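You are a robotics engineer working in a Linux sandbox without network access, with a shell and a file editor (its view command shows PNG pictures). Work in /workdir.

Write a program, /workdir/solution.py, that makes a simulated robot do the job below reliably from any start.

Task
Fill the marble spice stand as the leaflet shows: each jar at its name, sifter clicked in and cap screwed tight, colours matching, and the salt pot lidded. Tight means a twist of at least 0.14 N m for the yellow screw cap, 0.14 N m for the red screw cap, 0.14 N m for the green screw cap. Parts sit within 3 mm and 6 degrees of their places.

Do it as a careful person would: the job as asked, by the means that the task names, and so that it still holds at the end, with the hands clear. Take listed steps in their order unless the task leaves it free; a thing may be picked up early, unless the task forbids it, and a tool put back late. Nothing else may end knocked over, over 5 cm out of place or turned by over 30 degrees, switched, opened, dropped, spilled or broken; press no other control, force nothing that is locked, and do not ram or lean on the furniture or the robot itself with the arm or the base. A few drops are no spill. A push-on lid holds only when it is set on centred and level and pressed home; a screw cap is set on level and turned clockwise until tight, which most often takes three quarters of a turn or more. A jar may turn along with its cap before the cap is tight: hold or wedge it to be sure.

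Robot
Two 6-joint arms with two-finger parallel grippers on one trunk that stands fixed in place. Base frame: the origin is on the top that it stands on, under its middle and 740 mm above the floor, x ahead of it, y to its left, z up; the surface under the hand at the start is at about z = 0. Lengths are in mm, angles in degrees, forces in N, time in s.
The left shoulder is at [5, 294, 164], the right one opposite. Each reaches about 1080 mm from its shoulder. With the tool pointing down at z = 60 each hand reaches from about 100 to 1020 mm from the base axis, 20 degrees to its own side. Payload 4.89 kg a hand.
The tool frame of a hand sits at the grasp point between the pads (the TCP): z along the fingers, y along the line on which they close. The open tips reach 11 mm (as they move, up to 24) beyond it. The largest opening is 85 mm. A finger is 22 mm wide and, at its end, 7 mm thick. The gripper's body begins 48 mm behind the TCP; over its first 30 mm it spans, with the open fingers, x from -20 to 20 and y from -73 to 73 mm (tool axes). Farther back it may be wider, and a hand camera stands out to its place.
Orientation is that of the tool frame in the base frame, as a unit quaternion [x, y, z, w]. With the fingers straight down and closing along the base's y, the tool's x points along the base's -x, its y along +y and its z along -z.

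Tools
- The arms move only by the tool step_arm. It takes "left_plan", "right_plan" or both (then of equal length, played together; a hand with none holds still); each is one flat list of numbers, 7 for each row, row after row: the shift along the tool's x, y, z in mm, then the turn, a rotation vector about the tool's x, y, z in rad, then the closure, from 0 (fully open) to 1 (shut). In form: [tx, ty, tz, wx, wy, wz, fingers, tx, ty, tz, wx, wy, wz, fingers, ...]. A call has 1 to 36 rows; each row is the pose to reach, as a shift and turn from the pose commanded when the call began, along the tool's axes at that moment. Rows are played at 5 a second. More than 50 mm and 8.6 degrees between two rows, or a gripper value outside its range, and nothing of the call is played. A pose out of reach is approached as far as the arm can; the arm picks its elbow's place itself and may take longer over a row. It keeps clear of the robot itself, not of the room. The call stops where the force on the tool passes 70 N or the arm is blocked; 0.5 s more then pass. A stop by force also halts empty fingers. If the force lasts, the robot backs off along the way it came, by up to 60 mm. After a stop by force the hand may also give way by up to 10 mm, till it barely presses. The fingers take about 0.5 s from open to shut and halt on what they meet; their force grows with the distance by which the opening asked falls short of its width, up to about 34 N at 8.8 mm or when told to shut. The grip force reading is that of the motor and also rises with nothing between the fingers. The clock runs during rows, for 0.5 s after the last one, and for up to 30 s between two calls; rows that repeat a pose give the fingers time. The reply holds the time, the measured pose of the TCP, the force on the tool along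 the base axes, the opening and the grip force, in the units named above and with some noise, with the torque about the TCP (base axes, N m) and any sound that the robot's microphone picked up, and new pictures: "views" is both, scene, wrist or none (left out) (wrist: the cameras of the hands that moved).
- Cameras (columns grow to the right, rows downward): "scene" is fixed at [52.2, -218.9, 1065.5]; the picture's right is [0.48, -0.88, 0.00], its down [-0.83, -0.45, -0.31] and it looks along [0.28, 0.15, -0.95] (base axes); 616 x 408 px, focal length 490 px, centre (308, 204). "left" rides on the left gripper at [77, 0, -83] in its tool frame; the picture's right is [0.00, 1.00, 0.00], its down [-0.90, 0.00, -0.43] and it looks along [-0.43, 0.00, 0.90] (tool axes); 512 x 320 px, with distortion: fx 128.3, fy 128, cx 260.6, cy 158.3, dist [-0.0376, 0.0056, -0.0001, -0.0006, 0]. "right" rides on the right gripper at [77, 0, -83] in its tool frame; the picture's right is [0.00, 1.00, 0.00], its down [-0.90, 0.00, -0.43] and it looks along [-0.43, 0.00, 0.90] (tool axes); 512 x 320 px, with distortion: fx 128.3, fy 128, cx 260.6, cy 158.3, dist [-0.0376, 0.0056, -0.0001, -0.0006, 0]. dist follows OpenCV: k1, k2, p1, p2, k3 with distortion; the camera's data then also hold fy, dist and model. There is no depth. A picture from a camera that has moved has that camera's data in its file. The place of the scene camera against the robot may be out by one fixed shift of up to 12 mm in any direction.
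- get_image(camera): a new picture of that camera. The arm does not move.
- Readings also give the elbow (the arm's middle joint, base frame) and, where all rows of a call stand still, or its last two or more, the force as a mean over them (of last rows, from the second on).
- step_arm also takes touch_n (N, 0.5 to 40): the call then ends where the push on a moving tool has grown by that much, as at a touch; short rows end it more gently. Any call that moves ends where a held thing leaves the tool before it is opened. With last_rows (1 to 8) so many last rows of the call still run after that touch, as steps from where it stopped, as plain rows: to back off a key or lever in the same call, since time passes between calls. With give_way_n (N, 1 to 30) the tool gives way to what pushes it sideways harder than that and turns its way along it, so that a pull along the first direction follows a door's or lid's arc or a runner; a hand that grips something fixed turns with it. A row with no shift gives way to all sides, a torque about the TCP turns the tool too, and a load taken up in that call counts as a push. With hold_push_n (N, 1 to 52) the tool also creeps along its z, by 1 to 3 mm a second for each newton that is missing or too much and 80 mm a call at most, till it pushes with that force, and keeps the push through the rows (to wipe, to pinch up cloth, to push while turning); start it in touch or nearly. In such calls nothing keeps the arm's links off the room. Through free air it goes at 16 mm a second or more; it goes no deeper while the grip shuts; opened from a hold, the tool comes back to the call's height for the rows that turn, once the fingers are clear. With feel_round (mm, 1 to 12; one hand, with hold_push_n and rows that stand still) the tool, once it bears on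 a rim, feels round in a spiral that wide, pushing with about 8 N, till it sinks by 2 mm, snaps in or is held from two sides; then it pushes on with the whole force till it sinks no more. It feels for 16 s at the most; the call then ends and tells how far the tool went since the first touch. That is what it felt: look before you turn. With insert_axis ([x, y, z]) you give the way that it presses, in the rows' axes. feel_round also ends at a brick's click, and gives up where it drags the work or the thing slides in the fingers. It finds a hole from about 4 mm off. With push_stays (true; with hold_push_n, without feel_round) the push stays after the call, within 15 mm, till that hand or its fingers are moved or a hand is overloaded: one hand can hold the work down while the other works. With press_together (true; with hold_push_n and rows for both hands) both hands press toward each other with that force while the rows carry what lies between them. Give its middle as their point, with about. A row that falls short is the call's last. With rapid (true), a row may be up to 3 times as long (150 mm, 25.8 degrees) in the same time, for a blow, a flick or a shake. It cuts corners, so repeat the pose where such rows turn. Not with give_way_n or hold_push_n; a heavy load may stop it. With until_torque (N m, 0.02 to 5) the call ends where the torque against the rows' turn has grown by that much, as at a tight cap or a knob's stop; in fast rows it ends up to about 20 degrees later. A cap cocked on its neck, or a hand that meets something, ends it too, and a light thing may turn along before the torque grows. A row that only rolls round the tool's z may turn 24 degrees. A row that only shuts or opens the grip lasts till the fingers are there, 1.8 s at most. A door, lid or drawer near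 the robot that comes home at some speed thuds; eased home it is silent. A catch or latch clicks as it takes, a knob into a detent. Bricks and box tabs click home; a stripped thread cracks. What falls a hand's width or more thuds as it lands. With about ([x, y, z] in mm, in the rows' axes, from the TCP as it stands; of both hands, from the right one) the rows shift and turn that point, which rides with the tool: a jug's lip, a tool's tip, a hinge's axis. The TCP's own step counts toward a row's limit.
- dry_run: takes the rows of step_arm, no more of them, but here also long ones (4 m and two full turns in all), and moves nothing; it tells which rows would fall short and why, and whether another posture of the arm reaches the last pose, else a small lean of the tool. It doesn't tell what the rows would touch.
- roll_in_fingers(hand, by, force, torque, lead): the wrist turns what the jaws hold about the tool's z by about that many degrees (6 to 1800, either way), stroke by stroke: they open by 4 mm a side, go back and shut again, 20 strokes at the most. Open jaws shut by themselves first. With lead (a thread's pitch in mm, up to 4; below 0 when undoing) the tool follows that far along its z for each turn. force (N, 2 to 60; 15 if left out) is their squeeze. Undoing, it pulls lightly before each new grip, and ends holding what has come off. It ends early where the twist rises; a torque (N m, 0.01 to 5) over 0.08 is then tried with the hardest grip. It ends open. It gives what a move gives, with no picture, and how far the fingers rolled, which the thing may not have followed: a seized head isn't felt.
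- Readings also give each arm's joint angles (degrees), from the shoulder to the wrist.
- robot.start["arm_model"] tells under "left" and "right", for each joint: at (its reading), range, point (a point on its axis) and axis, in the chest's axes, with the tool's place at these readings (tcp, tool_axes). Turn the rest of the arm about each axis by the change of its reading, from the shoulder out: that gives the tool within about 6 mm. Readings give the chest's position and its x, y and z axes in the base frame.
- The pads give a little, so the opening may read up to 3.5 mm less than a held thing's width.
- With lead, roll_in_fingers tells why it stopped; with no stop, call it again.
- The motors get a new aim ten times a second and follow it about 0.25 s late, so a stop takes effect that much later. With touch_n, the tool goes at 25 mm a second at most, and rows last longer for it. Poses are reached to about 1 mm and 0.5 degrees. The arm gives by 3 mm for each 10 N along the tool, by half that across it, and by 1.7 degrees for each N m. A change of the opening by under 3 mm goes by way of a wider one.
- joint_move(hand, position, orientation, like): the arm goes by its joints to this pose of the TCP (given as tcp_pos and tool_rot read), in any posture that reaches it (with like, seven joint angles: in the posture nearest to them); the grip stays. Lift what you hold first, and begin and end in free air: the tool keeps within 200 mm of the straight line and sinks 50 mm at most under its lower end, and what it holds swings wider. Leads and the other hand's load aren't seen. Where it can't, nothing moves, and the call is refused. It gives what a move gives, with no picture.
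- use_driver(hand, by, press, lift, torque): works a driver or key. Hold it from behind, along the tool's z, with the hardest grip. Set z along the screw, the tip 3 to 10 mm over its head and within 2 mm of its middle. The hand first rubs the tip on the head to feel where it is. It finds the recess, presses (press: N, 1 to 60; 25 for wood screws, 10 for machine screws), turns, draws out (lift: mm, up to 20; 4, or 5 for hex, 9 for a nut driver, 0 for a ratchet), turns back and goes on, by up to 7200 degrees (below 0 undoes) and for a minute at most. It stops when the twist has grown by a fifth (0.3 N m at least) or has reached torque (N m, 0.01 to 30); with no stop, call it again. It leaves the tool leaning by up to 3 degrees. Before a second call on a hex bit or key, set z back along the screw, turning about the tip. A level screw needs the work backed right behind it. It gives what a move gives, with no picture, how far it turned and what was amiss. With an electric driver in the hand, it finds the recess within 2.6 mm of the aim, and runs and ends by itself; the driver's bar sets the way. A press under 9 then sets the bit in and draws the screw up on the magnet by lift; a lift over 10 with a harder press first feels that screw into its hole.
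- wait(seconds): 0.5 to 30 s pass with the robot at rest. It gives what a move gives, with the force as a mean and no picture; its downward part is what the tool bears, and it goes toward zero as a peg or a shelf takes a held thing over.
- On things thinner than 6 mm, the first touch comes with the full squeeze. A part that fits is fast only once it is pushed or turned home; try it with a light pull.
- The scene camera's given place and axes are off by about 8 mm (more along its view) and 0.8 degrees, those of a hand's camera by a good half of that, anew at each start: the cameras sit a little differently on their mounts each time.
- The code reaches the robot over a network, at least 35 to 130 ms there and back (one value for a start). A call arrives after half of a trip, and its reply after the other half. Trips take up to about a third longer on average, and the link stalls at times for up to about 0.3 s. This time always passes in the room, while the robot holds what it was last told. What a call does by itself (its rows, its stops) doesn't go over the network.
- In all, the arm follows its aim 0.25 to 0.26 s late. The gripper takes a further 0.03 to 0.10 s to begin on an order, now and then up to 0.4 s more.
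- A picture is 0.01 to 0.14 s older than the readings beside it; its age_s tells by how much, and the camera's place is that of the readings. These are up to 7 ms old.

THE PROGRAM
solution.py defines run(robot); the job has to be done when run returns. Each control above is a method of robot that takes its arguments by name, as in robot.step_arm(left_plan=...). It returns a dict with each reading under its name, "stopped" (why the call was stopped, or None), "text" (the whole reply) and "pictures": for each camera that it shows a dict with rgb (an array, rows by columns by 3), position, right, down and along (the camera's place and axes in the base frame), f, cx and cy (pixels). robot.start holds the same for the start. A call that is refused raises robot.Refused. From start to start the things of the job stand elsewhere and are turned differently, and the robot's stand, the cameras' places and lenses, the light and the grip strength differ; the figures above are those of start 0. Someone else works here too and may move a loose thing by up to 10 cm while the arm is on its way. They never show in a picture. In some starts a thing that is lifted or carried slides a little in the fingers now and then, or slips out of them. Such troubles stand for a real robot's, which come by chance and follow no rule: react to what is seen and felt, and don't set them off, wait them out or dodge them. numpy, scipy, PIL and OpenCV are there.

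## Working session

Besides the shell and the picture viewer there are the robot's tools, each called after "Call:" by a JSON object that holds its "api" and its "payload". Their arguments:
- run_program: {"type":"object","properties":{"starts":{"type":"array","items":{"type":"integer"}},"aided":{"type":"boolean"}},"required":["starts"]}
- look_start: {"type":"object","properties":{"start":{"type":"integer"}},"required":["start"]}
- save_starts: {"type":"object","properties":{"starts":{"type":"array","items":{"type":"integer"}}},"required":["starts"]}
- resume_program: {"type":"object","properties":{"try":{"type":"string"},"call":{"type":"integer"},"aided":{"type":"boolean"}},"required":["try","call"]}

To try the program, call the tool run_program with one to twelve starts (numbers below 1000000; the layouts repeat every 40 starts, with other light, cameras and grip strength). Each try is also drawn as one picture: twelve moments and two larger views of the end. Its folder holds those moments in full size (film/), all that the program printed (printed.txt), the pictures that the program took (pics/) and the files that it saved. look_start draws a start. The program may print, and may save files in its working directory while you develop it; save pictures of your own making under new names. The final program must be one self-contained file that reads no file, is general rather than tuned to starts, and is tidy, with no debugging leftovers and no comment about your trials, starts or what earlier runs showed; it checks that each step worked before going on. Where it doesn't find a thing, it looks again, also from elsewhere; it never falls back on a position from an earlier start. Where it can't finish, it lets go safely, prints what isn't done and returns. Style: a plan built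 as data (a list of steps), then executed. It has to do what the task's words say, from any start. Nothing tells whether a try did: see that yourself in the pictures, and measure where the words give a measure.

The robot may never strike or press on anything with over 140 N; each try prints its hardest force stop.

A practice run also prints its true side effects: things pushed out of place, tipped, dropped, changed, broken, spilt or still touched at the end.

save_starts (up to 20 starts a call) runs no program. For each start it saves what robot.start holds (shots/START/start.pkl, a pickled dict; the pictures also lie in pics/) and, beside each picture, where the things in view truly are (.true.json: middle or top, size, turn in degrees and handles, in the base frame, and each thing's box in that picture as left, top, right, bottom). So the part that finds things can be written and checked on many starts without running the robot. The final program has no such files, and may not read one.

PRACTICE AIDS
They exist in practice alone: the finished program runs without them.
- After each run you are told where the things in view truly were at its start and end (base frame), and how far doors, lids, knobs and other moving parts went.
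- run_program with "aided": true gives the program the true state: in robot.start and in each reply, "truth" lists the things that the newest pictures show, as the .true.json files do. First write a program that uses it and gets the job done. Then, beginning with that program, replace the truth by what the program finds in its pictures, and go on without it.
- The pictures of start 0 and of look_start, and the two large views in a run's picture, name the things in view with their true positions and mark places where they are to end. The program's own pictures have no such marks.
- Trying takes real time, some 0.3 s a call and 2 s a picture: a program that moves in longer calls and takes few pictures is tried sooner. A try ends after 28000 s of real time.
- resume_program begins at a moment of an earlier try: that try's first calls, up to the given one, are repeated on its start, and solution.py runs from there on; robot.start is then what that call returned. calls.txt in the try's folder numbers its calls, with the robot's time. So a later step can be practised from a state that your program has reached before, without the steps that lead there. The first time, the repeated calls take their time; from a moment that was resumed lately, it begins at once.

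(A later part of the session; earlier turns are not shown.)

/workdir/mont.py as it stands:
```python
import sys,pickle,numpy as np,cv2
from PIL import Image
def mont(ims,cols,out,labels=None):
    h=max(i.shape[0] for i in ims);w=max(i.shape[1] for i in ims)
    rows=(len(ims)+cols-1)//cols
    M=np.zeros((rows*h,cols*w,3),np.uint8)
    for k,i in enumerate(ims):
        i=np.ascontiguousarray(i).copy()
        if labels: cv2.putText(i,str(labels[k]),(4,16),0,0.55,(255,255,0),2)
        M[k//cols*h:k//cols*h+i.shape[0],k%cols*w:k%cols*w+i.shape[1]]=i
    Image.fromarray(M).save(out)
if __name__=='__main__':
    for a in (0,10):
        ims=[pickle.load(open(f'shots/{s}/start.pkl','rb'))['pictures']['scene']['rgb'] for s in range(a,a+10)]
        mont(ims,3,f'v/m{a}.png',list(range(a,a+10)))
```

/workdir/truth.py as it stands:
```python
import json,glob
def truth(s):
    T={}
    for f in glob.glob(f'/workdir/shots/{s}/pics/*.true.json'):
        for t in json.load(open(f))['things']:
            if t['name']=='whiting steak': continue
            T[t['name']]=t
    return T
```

```bash
cd /workdir; python3 -c "
from truth import *
import numpy as np
A={s:truth(s) for s in range(40)}
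names=sorted({n for T in A.values() for n in T})
for n in names:
    L=[(s,T[n]) for s,T in A.items() if n in T]
    if 'size' not in L[0][1]: print(n,L[:2]); continue
    c=np.array([t['centre'] for s,t in L])
    print(n,len(L),{tuple(t['size']) for s,t in L},c.min(0),c.max(0))
    print('   tilted:',[(s,t['tilt'],t['centre'],t['foot_top_z']) for s,t in L if t['tilt']>0])
    if 'stand' in n or 'board' in n: print('   yaw',[int(t['yaw']) for s,t in L])
"
python3 -c "
from mont import *
for a in (20,30):
    ims=[pickle.load(open(f'shots/{s}/start.pkl','rb'))['pictures']['scene']['rgb'] for s in range(a,a+10)]
    mont(ims,3,f'v/m{a}.png',list(range(a,a+10)))
"
```

```text
beige jar board 23 {(190.0, 220.0, 8.0)} [261. 202.   4.] [357. 363.   4.]
   tilted: []
   yaw [-85, -100, -92, -86, -90, -91, -89, -81, -91, -90, -91, -94, -92, -93, -67, -90, -92, -71, -90, -90, -79, -92, -88]
checked tea towel [(5, {'name': 'checked tea towel', 'centre': [146.0, -938.0, 2.0], 'corners': [[-14.0, -778.0, 1.0], [-12.0, -1022.0, 4.0], [279.0, -1080.0, 17.0], [279.0, -779.0, 1.0]], 'top_z': 22.0}), (21, {'name': 'checked tea towel', 'centre': [146.0, -938.0, 2.0], 'corners': [[-14.0, -778.0, 1.0], [-12.0, -1022.0, 4.0], [279.0, -1080.0, 17.0], [279.0, -779.0, 1.0]], 'top_z': 22.0})]
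green screw cap 40 {(44.0, 44.0, 20.0)} [ 229. -390.   18.] [ 403. -174.   18.]
   tilted: []
green sifter 38 {(36.0, 36.0, 10.0)} [  31. -308.    5.] [310. -10.  13.]
   tilted: [(6, 35, [259.0, -159.0, 12.0], [-7.0, 30.0]), (8, 23, [201.0, -164.0, 10.0], [-4.0, 24.0]), (21, 24, [195.0, -287.0, 10.0], [-4.0, 24.0])]
grey cap board 29 {(220.0, 240.0, 8.0)} [ 267. -390.    4.] [ 367. -173.    4.]
   tilted: []
   yaw [-77, -98, -90, -91, -89, -90, -90, -88, -90, -90, -98, -94, -90, -90, -99, -85, -85, -93, -88, -101, -90, -84, -94, -94, -86, -91, -89, -89, -89]
marble spice stand 40 {(310.0, 80.0, 40.0)} [ 212. -111.   20.] [377. 156.  20.]
   tilted: []
   yaw [-90, 45, -94, 10, -77, -90, 11, -26, 6, -93, -101, -85, -90, 92, -87, -19, 162, -5, -30, -87, 163, 46, -176, 146, 175, -90, -173, 145, 37, 179, 130, 29, 165, -166, 141, 171, 3, -92, -94, -93]
red screw cap 40 {(44.0, 44.0, 20.0)} [ 276. -320.   10.] [430. -55.  18.]
   tilted: []
red sifter 34 {(36.0, 36.0, 10.0)} [  59. -520.    5.] [ 304. -259.   13.]
   tilted: [(6, 29, [246.0, -389.0, 11.0], [-6.0, 27.0]), (10, 21, [234.0, -358.0, 9.0], [-4.0, 23.0]), (11, 35, [156.0, -310.0, 12.0], [-4.0, 27.0]), (23, 28, [225.0, -441.0, 11.0], [-4.0, 25.0]), (24, 38, [181.0, -296.0, 12.0], [-7.0, 31.0]), (28, 28, [296.0, -512.0, 11.0], [-6.0, 27.0]), (34, 20, [145.0, -305.0, 9.0], [-3.0, 22.0])]
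salt pot 40 {(44.0, 44.0, 55.0)} [334.  47.  28.] [527. 347.  36.]
   tilted: [(0, 14, [423.0, 104.0, 32.0], [-3.0, 66.0]), (6, 18, [363.0, 191.0, 33.0], [-3.0, 68.0]), (11, 22, [393.0, 239.0, 33.0], [-4.0, 70.0]), (21, 17, [460.0, 174.0, 32.0], [-2.0, 66.0]), (22, 12, [458.0, 256.0, 31.0], [-2.0, 65.0]), (30, 14, [466.0, 335.0, 32.0], [-2.0, 65.0])]
salt pot lid 40 {(46.0, 46.0, 28.0)} [ 349. -434.   14.] [ 590. -140.   22.]
   tilted: [(5, 18, [459.0, -413.0, 18.0], [-5.0, 42.0]), (22, 19, [459.0, -207.0, 18.0], [-3.0, 40.0]), (25, 22, [426.0, -278.0, 19.0], [-3.0, 41.0])]
spice stand leaflet 40 {(420.0, 193.0, 265.0)} [ 556. -103.  133.] [634. 152. 133.]
   tilted: []
   yaw [-90, -90, -92, -93, -85, -91, -89, -95, -90, -86, -85, -89, -87, -93, -92, -90, -87, -89, -87, -90, -91, -93, -87, -89, -89, -94, -92, -89, -90, -94, -90, -91, -91, -88, -85, -90, -88, -89, -93, -89]
square paprika jar 40 {(44.0, 44.0, 88.0)} [318. 188.  22.] [581. 552.  52.]
   tilted: [(2, 12, [415.0, 552.0, 47.0], [0.0, 95.0]), (13, 12, [374.0, 366.0, 49.0], [0.0, 98.0]), (14, 90, [514.0, 331.0, 22.0], [0.0, 44.0]), (26, 90, [501.0, 384.0, 22.0], [0.0, 44.0]), (37, 90, [507.0, 332.0, 22.0], [0.0, 44.0]), (38, 74, [451.0, 196.0, 33.0], [-1.0, 66.0])]
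square parsley jar 35 {(44.0, 44.0, 88.0)} [ 63. 221.  22.] [351. 465.  52.]
   tilted: [(16, 12, [204.0, 234.0, 47.0], [0.0, 95.0]), (21, 90, [154.0, 254.0, 22.0], [0.0, 44.0]), (39, 90, [189.0, 326.0, 30.0], [8.0, 52.0])]
square turmeric jar 40 {(44.0, 44.0, 88.0)} [127.  21.  22.] [304. 358.  52.]
   tilted: [(6, 90, [143.0, 240.0, 22.0], [0.0, 44.0]), (18, 12, [196.0, 211.0, 47.0], [0.0, 95.0]), (35, 90, [161.0, 217.0, 22.0], [0.0, 44.0])]
whiting dish 1 {(200.0, 125.0, 12.0)} [570. 522.   6.] [570. 522.   6.]
   tilted: []
yellow screw cap 39 {(44.0, 44.0, 20.0)} [ 182. -523.   10.] [ 427. -235.   18.]
   tilted: [(2, 13, [249.0, -299.0, 14.0], [-1.0, 30.0]), (11, 18, [320.0, -338.0, 16.0], [-2.0, 35.0]), (15, 15, [292.0, -395.0, 15.0], [-2.0, 32.0]), (16, 13, [308.0, -391.0, 15.0], [-1.0, 30.0]), (25, 16, [408.0, -391.0, 15.0], [-2.0, 33.0]), (26, 17, [340.0, -453.0, 16.0], [-3.0, 34.0]), (31, 19, [339.0, -406.0, 16.0], [-3.0, 35.0]), (33, 19, [398.0, -482.0, 16.0], [-3.0, 35.0]), (37, 14, [360.0, -400.0, 15.0], [0.0, 30.0])]
yellow sifter 37 {(36.0, 36.0, 10.0)} [  20. -426.    5.] [ 284. -140.   13.]
   tilted: [(1, 26, [187.0, -294.0, 10.0], [-5.0, 26.0]), (5, 2, [189.0, -384.0, 6.0], [0.0, 12.0]), (8, 22, [155.0, -239.0, 10.0], [-4.0, 23.0])]
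```

View /workdir/v/m20.png

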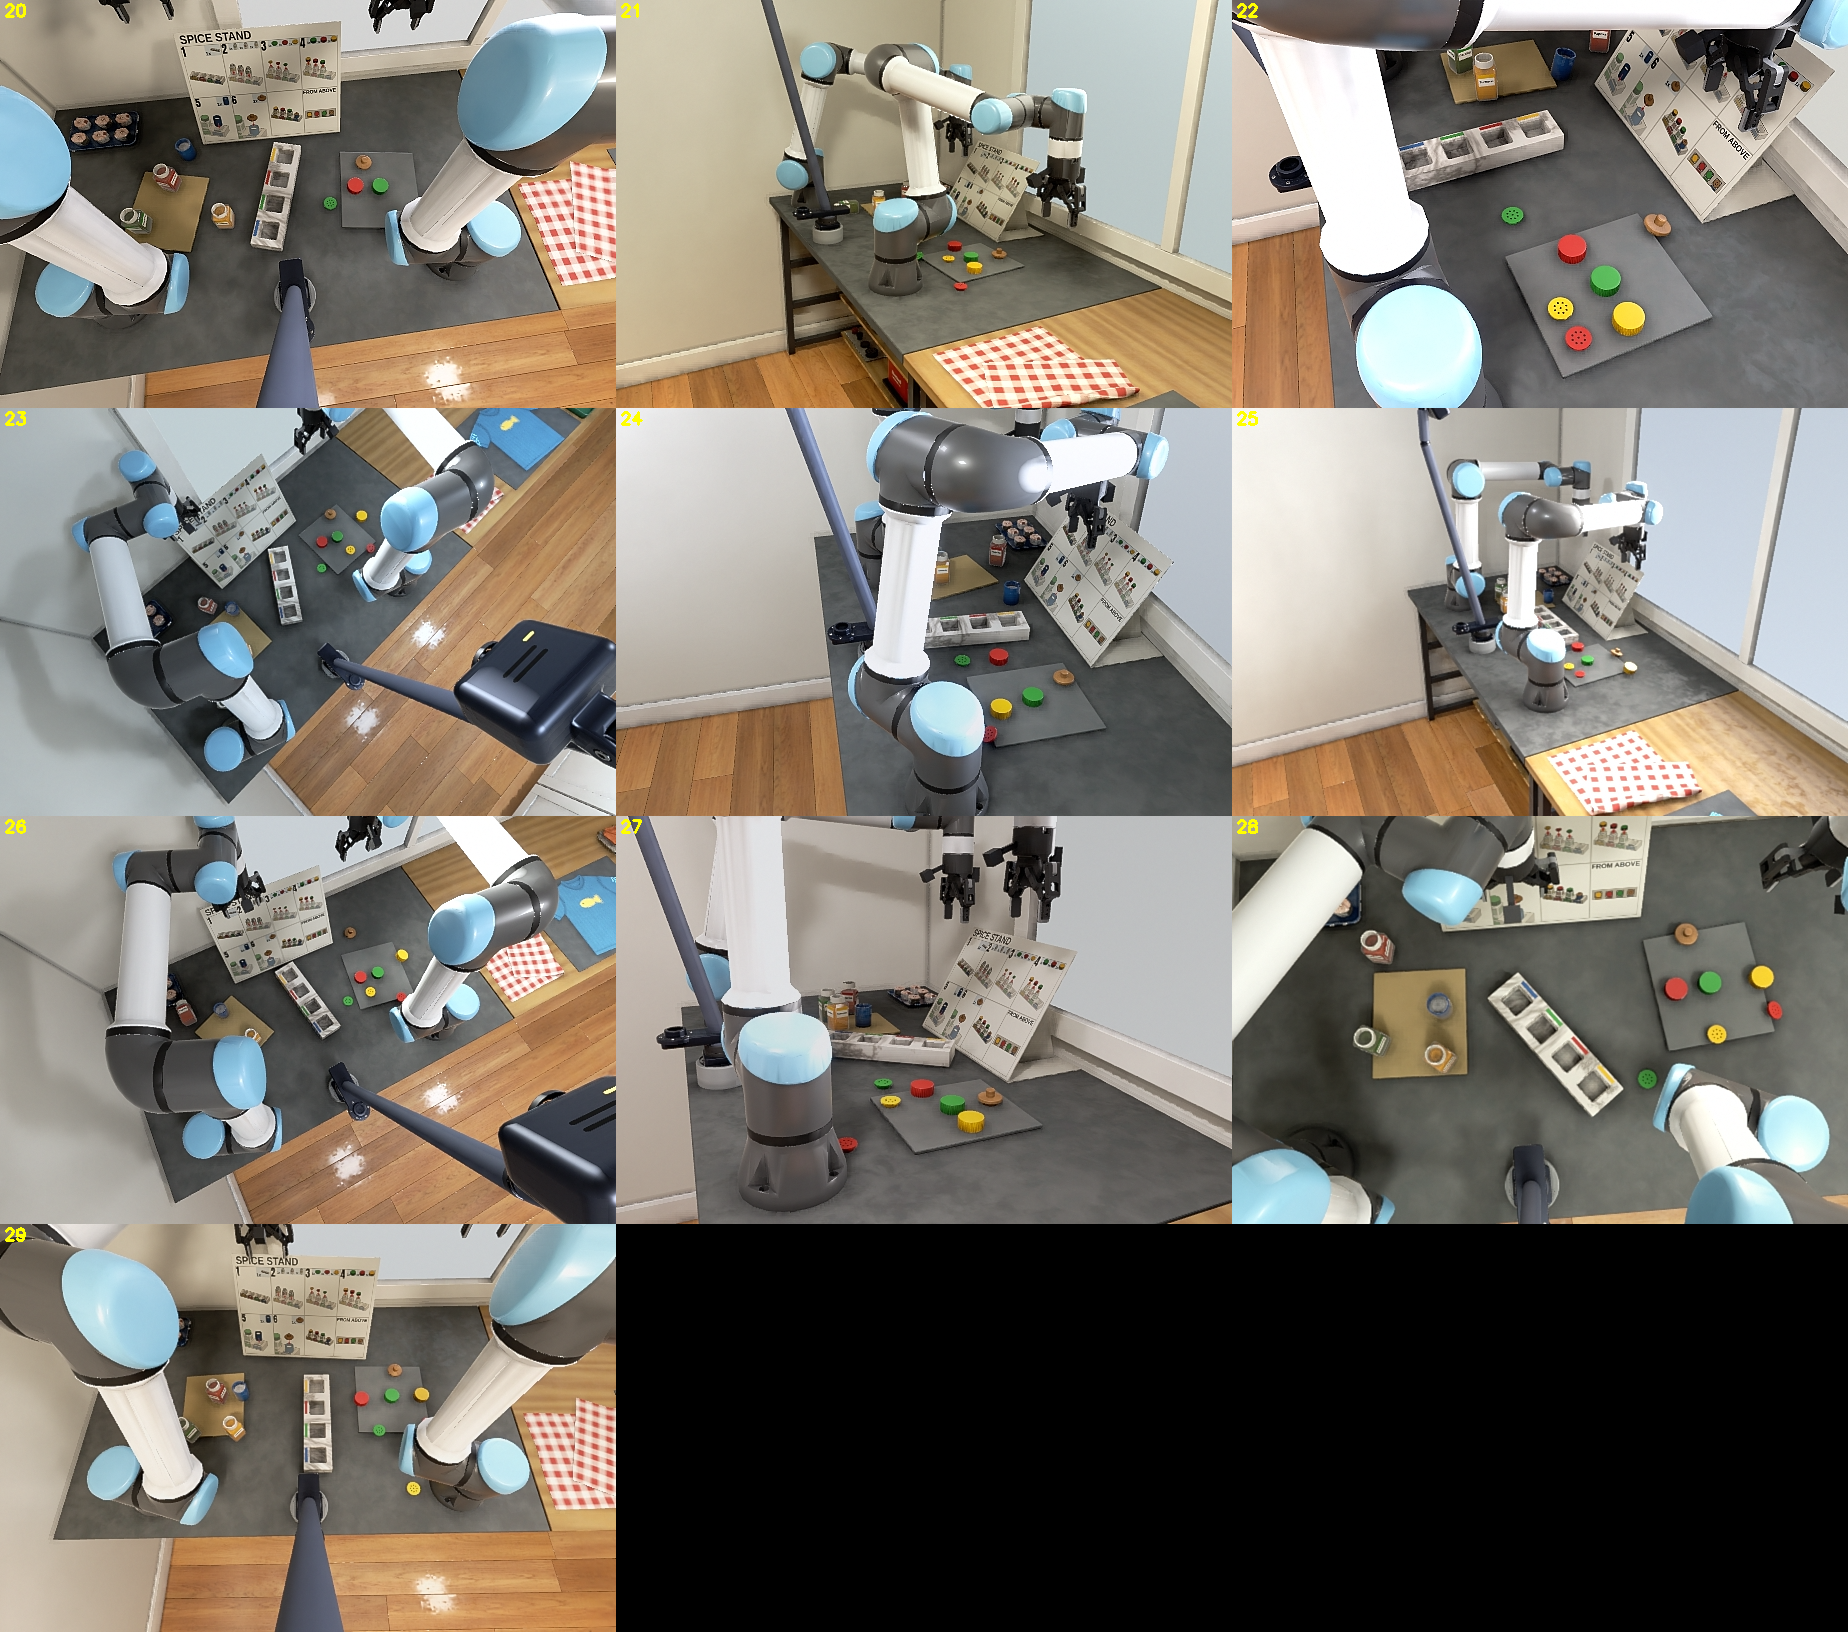

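View /workdir/v/m30.png

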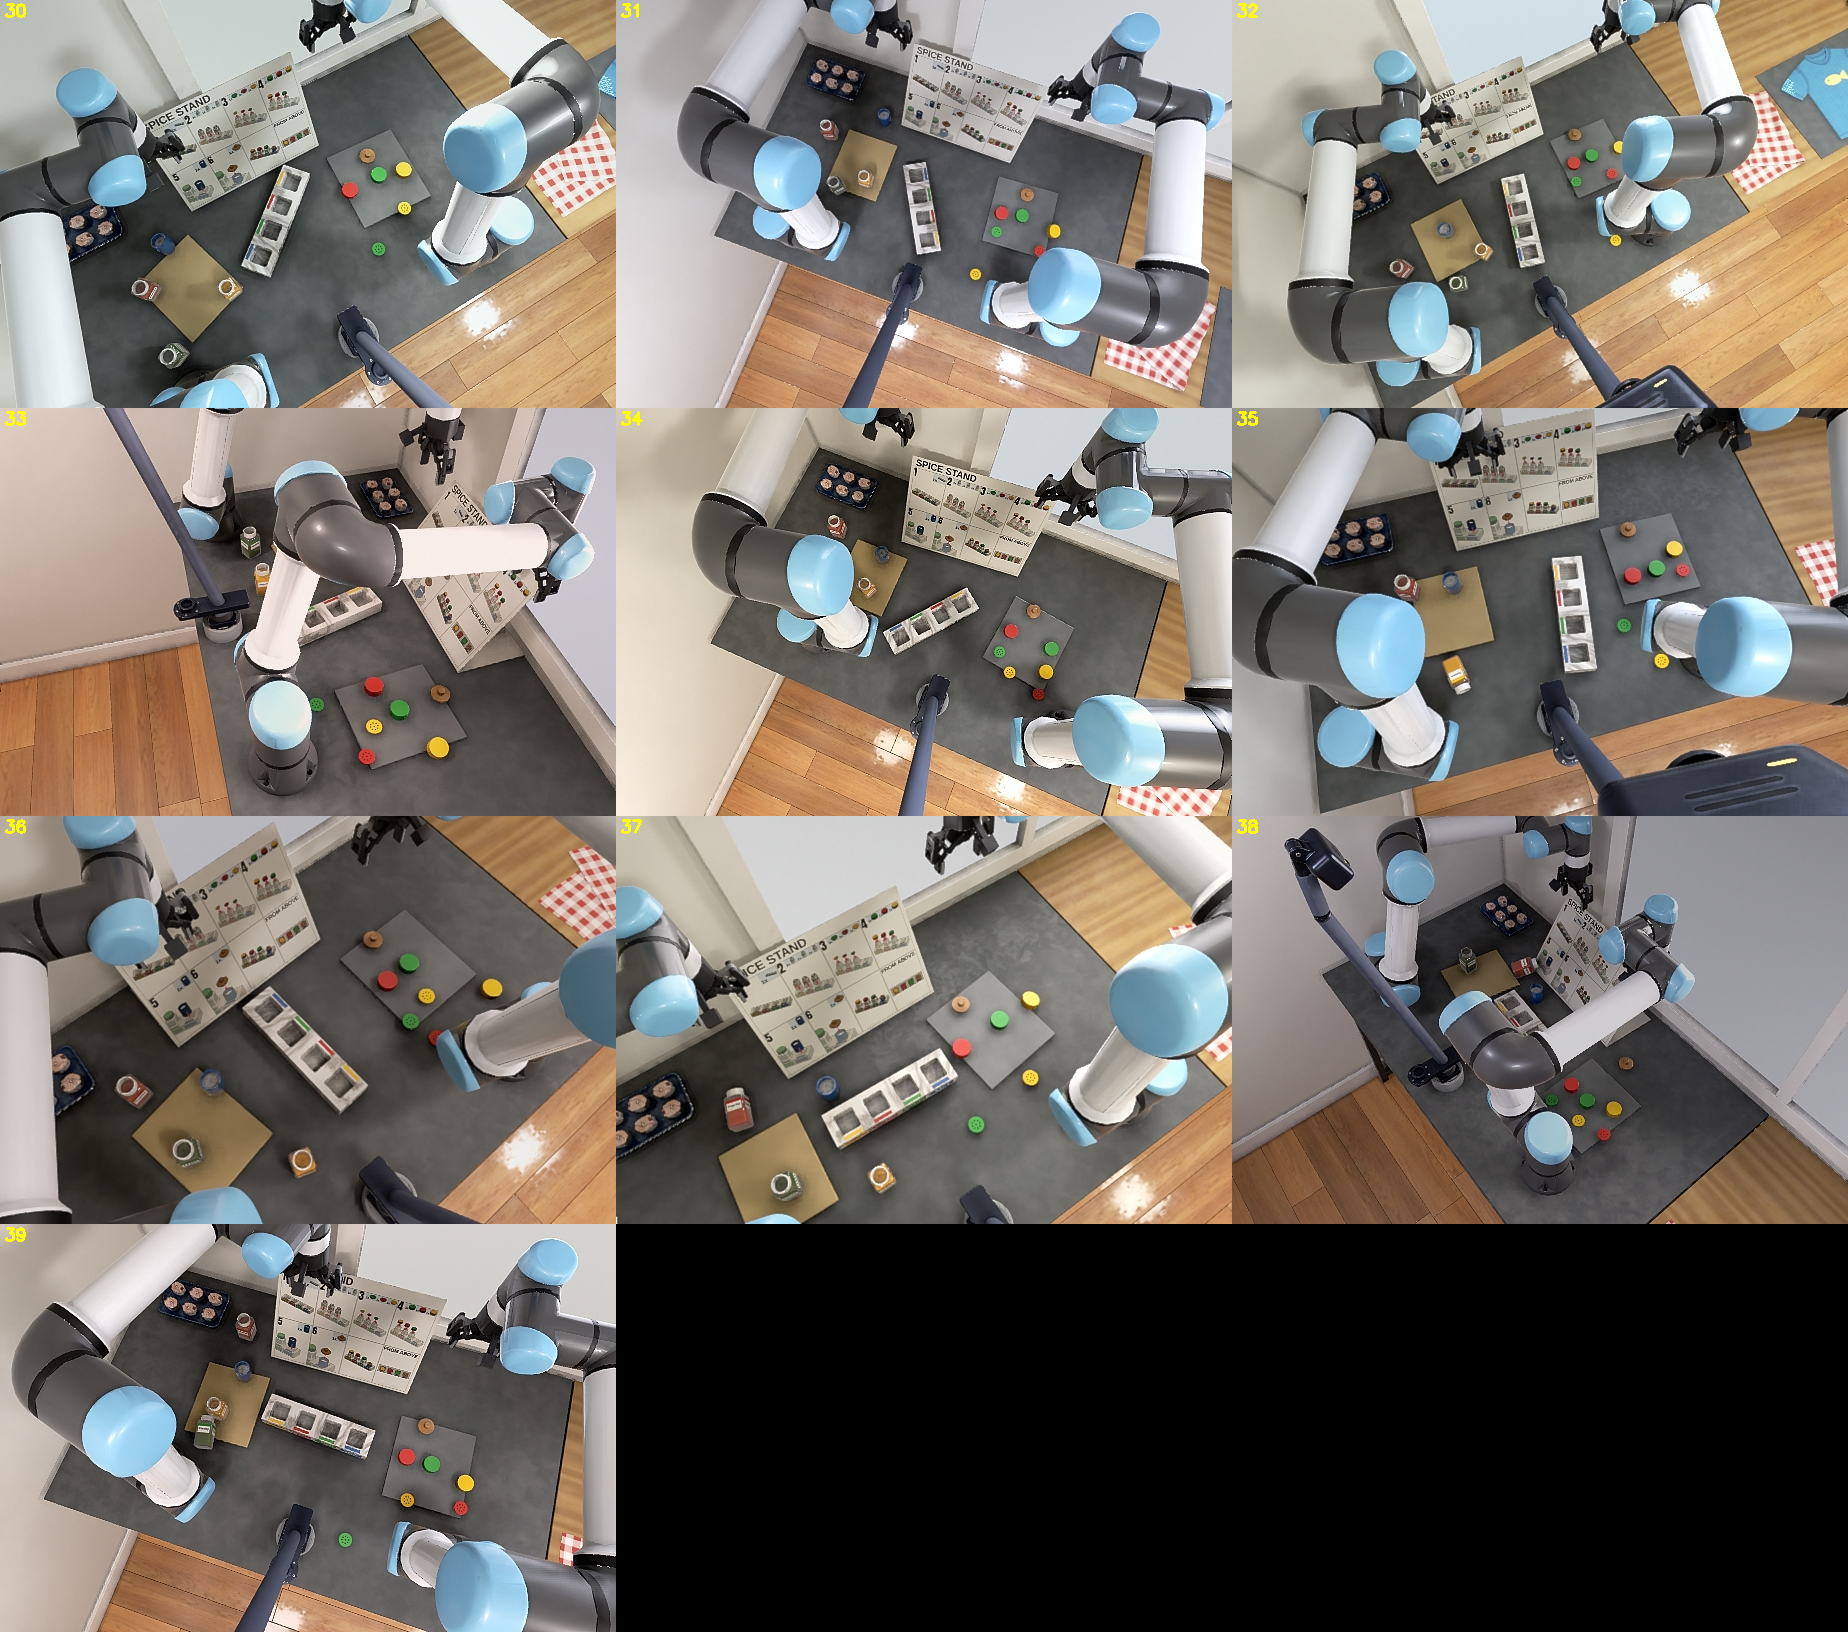

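```bash
cd /workdir; python3 -c "
from truth import *
import numpy as np,cv2
im=np.full((900,1400,3),255,np.uint8)
P=lambda x,y:(int(700-y),int(800-x))
col={'yellow':(0,180,220),'red':(0,0,220),'green':(0,160,0),'turmeric':(0,180,220),'paprika':(0,0,220),'parsley':(0,160,0),'lid':(40,90,140),'salt':(200,60,0)}
for y in(420,-420):
    cv2.circle(im,P(60,y),75,(0,0,0),2);cv2.circle(im,P(60,y),200,(200,200,200),1)
cv2.circle(im,P(0,0),45,(0,0,0),2)
for x in range(0,800,100): cv2.line(im,P(x,700),P(x,-700),(235,235,235));cv2.putText(im,str(x),P(x,690),0,.4,(0,0,0))
for y in range(-600,700,100): cv2.line(im,P(-90,y),P(790,y),(235,235,235));cv2.putText(im,str(y),P(-80,y),0,.4,(0,0,0))
for s in range(40):
    T=truth(s)
    miss=[n for n in ['square parsley jar','green sifter','red sifter','yellow sifter','yellow screw cap'] if n not in T]
    if miss: print(s,'unseen',miss)
    for n,t in T.items():
        c=[v for k,v in col.items() if k in n]
        x,y,z=t['centre']
        if 'marble' in n or 'leaflet' in n:
            b=cv2.boxPoints(((x,y),t['size'][:2],t['yaw']))
            cv2.polylines(im,[np.array([P(*p) for p in b])],True,(170,170,170))
        if not c: continue
        cv2.putText(im,str(s),(P(x,y)[0]-6,P(x,y)[1]+4),0,.35,c[0])
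        if 'sifter' in n: cv2.circle(im,P(x,y),9,c[0])
cv2.imwrite('v/map.png',im)
"
cat > solution.py <<'E'
import numpy as np
from scipy.spatial.transform import Rotation as Rot
from PIL import Image
def run(robot):
    st=dict(robot.start)
    def pose(h): return np.array(st[h+'_tcp_pos'],float),Rot.from_quat(st[h+'_tool_rot'])
    def Rd(yaw=0,pitch=0): return Rot.from_euler('z',yaw,degrees=True)*Rot.from_euler('y',-pitch,degrees=True)*Rot.from_quat([0,1,0,0])
    def move(h,p,R,g=0,views='wrist'):
        p0,R0=pose(h); d=R0.inv().apply(np.array(p)-p0); w=(R0.inv()*R).as_rotvec()
        n=int(max(np.linalg.norm(d)/40,np.degrees(np.linalg.norm(w))/8,1))+1
        rows=[]
        for i in list(range(1,n+1))+[n]: rows+=list(d*i/n)+list(w*i/n)+[g]
        r=robot.step_arm(**{h+'_plan':[float(x) for x in rows]},views=views); st.update(r)
        print(r['text']); return r
    move('left',[450,60,300],Rd(0,0),views='none')
    move('left',[530,-20,260],Rd(0,20))
    move('left',[530,-160,260],Rd(0,20))
    move('left',[480,-20,170],Rd(0,20))
    move('left',[480,-160,170],Rd(0,20))
    move('left',[336,-64,150],Rd(0,0))
    move('left',[336,-10,80],Rd(0,0))
    move('left',[336,100,200],Rd(0,0),views='none')
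    move('left',[407,250,130],Rd(0,0))
    move('left',[423,104,130],Rd(0,0),views='none')
    move('left',[423,104,100],Rd(0,0))
    move('left',[300,200,200],Rd(0,0))
    move('right',[365,-372,100],Rd(0,0))
    move('right',[471,-383,60],Rd(0,0))
    move('right',[304,-458,50],Rd(0,0))
E
```

```text
3 unseen ['green sifter']
4 unseen ['square parsley jar']
8 unseen ['square parsley jar', 'red sifter']
14 unseen ['square parsley jar']
15 unseen ['red sifter']
18 unseen ['yellow sifter']
20 unseen ['red sifter', 'yellow sifter', 'yellow screw cap']
24 unseen ['yellow sifter']
25 unseen ['green sifter']
26 unseen ['square parsley jar']
29 unseen ['red sifter']
30 unseen ['red sifter']
35 unseen ['square parsley jar']
37 unseen ['red sifter']
```

View /workdir/v/map.png

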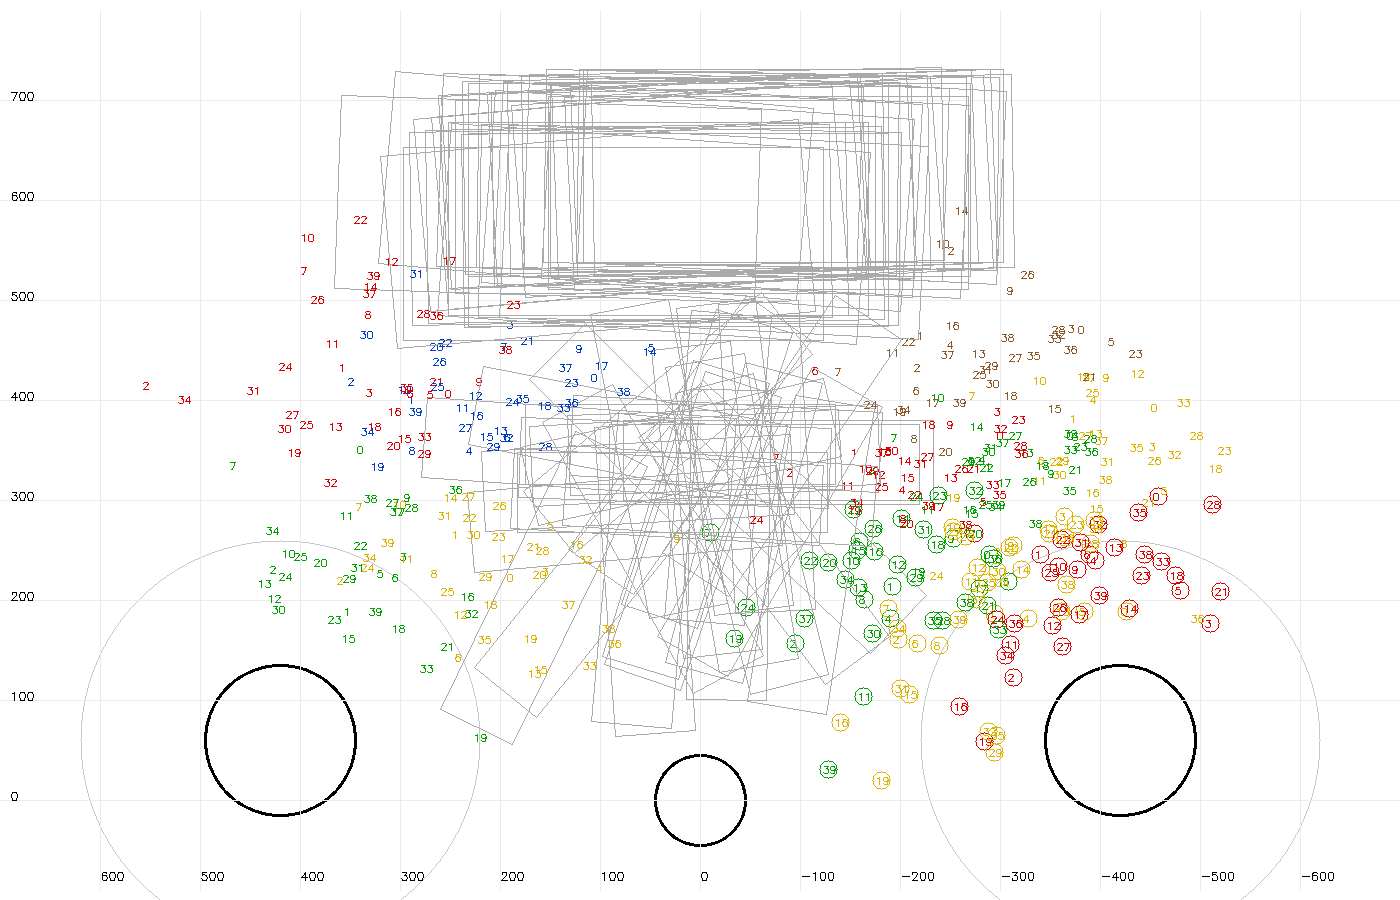

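Call:
{"api": "run_program", "payload": {"starts": [0], "aided": true}}

```text
start 0: the program ran to its end; ended at 24 s after 15 calls; force stops 0; side effects: none; picture: runs/004_start0/film.png
truly, at the start (base frame, mm): marble spice stand middle [336.0, -64.0, 20.0], turned -90.0 degrees; square turmeric jar middle [223.0, 188.0, 52.0], turned 41.0 degrees; square paprika jar middle [407.0, 250.0, 52.0], turned -96.0 degrees; square parsley jar middle [351.0, 338.0, 44.0], turned 156.0 degrees; salt pot middle [423.0, 104.0, 32.0], turned -140.0 degrees; salt pot lid middle [471.0, -383.0, 22.0], turned 53.0 degrees; yellow sifter middle [189.0, -426.0, 5.0], turned -175.0 degrees; yellow screw cap middle [393.0, -456.0, 18.0], turned 105.0 degrees; red sifter middle [304.0, -458.0, 13.0], turned 103.0 degrees; red screw cap middle [365.0, -302.0, 18.0], turned 111.0 degrees; green sifter middle [246.0, -289.0, 13.0], turned 143.0 degrees; green screw cap middle [365.0, -372.0, 18.0], turned 103.0 degrees; grey cap board middle [365.0, -372.0, 4.0], turned -77.0 degrees; spice stand leaflet middle [634.0, -93.0, 133.0], turned -90.0 degrees; beige jar board middle [331.0, 210.0, 4.0], turned -85.0 degrees; whiting steak middle [592.0, 359.0, 17.0], turned -84.0 degrees
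truly, at the end (base frame, mm): marble spice stand middle [286.0, -71.0, 20.0], turned -90.0 degrees; square turmeric jar middle [223.0, 188.0, 52.0], turned 41.0 degrees; square paprika jar middle [407.0, 250.0, 52.0], turned -96.0 degrees; square parsley jar middle [351.0, 338.0, 44.0], turned 156.0 degrees; salt pot middle [423.0, 104.0, 32.0], turned -140.0 degrees; salt pot lid middle [471.0, -383.0, 22.0], turned 53.0 degrees; yellow sifter middle [189.0, -426.0, 5.0], turned -175.0 degrees; yellow screw cap middle [393.0, -456.0, 18.0], turned 105.0 degrees; red sifter middle [304.0, -458.0, 13.0], turned 103.0 degrees; red screw cap middle [365.0, -302.0, 18.0], turned 111.0 degrees; green sifter middle [246.0, -289.0, 13.0], turned 143.0 degrees; green screw cap middle [365.0, -372.0, 18.0], turned 103.0 degrees; grey cap board middle [365.0, -372.0, 4.0], turned -77.0 degrees; beige jar board middle [331.0, 210.0, 4.0], turned -85.0 degrees; whiting steak middle [592.0, 359.0, 17.0], turned -84.0 degrees; whiting steak middle [592.0, 424.0, 17.0], turned 95.0 degrees
-64.6, -374.8, 567.2]
left joints allow a turn about the tool's z of: [190.0, -150.0]
chest position: [-0.2, 0.1, 164.1]
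chest axes: [[1.0, 0.0002, 0.0], [-0.0002, 1.0, 0.0], [0.0, 0.0, 1.0]]
t: 21.1
left_tcp_pos: [300.8, 201.0, 195.8]
left_tool_rot: [0.0, 1.0, 0.0, 0.001]
left_contact_force: [0.2, 0.5, 0.2]
left_torque: [0.0, 0.01, -0.01]
left_grip_width: 85.0
left_gripper_force: 0.0
left_joint angles: [18.0, -25.0, 0.0, 131.5, 106.6, 90.0, 18.0]
left_elbow: [-114.4, 469.9, 547.4]
right_tcp_pos: [366.3, -370.5, 101.0]
right_tool_rot: [-0.001, 1.0, -0.001, 0.0]
right_contact_force: [-0.1, -0.1, -0.1]
right_torque: [0.02, -0.03, 0.0]
right_grip_width: 85.3
right_gripper_force: 0.0
right_joint angles: [-16.3, -19.8, 0.0, 144.1, 124.4, 90.1, -16.4]
right_elbow: [-75.3, -373.4, 564.6]
right joints allow a turn about the tool's z of: [190.0, -150.0]
chest position: [-0.1, 0.1, 164.1]
chest axes: [[1.0, 0.0, 0.0], [0.0, 1.0, 0.0], [0.0, 0.0, 1.0]]
t: 22.5
left_tcp_pos: [300.9, 201.1, 195.8]
left_tool_rot: [0.0, 1.0, 0.0, 0.001]
left_contact_force: [0.1, -0.8, 1.1]
left_torque: [-0.01, 0.01, -0.01]
left_grip_width: 85.0
left_gripper_force: 0.0
left_joint angles: [18.0, -24.9, 0.0, 131.5, 106.6, 90.0, 18.0]
left_elbow: [-114.4, 469.9, 547.4]
right_tcp_pos: [469.9, -382.8, 59.0]
right_tool_rot: [-0.001, 1.0, -0.001, -0.001]
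right_contact_force: [-0.1, 0.2, 0.4]
right_torque: [0.03, 0.01, -0.02]
right_grip_width: 85.3
right_gripper_force: 0.0
right_joint angles: [-13.7, 3.1, 0.0, 134.1, 137.1, 90.1, -13.8]
right_elbow: [84.5, -421.3, 586.0]
right joints allow a turn about the tool's z of: [180.0, -160.0]
chest position: [-0.0, 0.1, 164.1]
chest axes: [[1.0, 0.0001, 0.0], [-0.0001, 1.0, 0.0], [0.0, 0.0, 1.0]]
t: 24.3
left_tcp_pos: [300.8, 201.0, 195.8]
left_tool_rot: [0.0, 1.0, 0.0, 0.001]
left_contact_force: [1.4, -0.2, 0.9]
left_torque: [0.0, 0.02, -0.01]
left_grip_width: 85.0
left_gripper_force: 0.0
left_joint angles: [18.0, -24.9, 0.0, 131.5, 106.6, 90.0, 18.0]
left_elbow: [-114.4, 469.9, 547.4]
right_tcp_pos: [303.6, -457.7, 51.4]
right_tool_rot: [0.004, 1.0, 0.001, 0.004]
right_contact_force: [0.3, -0.5, -0.5]
right_torque: [-0.02, 0.03, -0.01]
right_grip_width: 85.3
right_gripper_force: 0.0
right_joint angles: [-42.1, -28.1, 0.0, 157.0, 129.1, 89.7, -41.7]
right_elbow: [-84.0, -282.2, 537.4]
right joints allow a turn about the tool's z of: [210.0, -130.0]
chest position: [-0.1, 0.1, 164.1]
chest axes: [[1.0, -0.0001, 0.0], [0.0001, 1.0, 0.0], [0.0, 0.0, 1.0]]
```

```bash
cd /workdir; ls runs/004_start0 runs/004_start0/pics; cat runs/004_start0/calls.txt | cut -c1-200; python3 -c "
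from mont import *
import glob
fs=sorted(glob.glob('runs/004_start0/pics/*.png'))
fs=[f for f in fs if '/000' not in f]
print(fs)
ims=[np.array(Image.open(f).convert('RGB')) for f in fs]
mont([cv2.resize(i,None,fx=2,fy=2,interpolation=cv2.INTER_CUBIC) for i in ims[:4]],2,'v/a.png')
mont([cv2.resize(i,None,fx=1.25,fy=1.25,interpolation=cv2.INTER_CUBIC) for i in ims[4:]],3,'v/b.png')
"
```

```text
runs/004_start0:
calls.txt
film
film.png
pics
printed.txt
solution.py

runs/004_start0/pics:
000_left.json
000_left.png
000_right.json
000_right.png
000_scene.json
000_scene.png
002_left.json
002_left.png
003_left.json
003_left.png
004_left.json
004_left.png
006_left.json
006_left.png
007_left.json
007_left.png
008_left.json
008_left.png
011_left.json
011_left.png
013_left.json
013_left.png
014_left.json
014_left.png
016_right.json
016_right.png
017_right.json
017_right.png
018_right.json
018_right.png
1 1.5 s step_arm
2 3.1 s step_arm
3 4.7 s step_arm
4 6.5 s step_arm
5 8.0 s step_arm
6 9.8 s step_arm
7 11.2 s step_arm
8 13.0 s step_arm
9 14.8 s step_arm
10 16.4 s step_arm
11 17.6 s step_arm
12 19.3 s step_arm
13 21.1 s step_arm
14 22.5 s step_arm
15 24.3 s step_arm
['runs/004_start0/pics/002_left.png', 'runs/004_start0/pics/003_left.png', 'runs/004_start0/pics/004_left.png', 'runs/004_start0/pics/006_left.png', 'runs/004_start0/pics/007_left.png', 'runs/004_start0/pics/008_left.png', 'runs/004_start0/pics/011_left.png', 'runs/004_start0/pics/013_left.png', 'runs/004_start0/pics/014_left.png', 'runs/004_start0/pics/016_right.png', 'runs/004_start0/pics/017_right.png', 'runs/004_start0/pics/018_right.png']
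```

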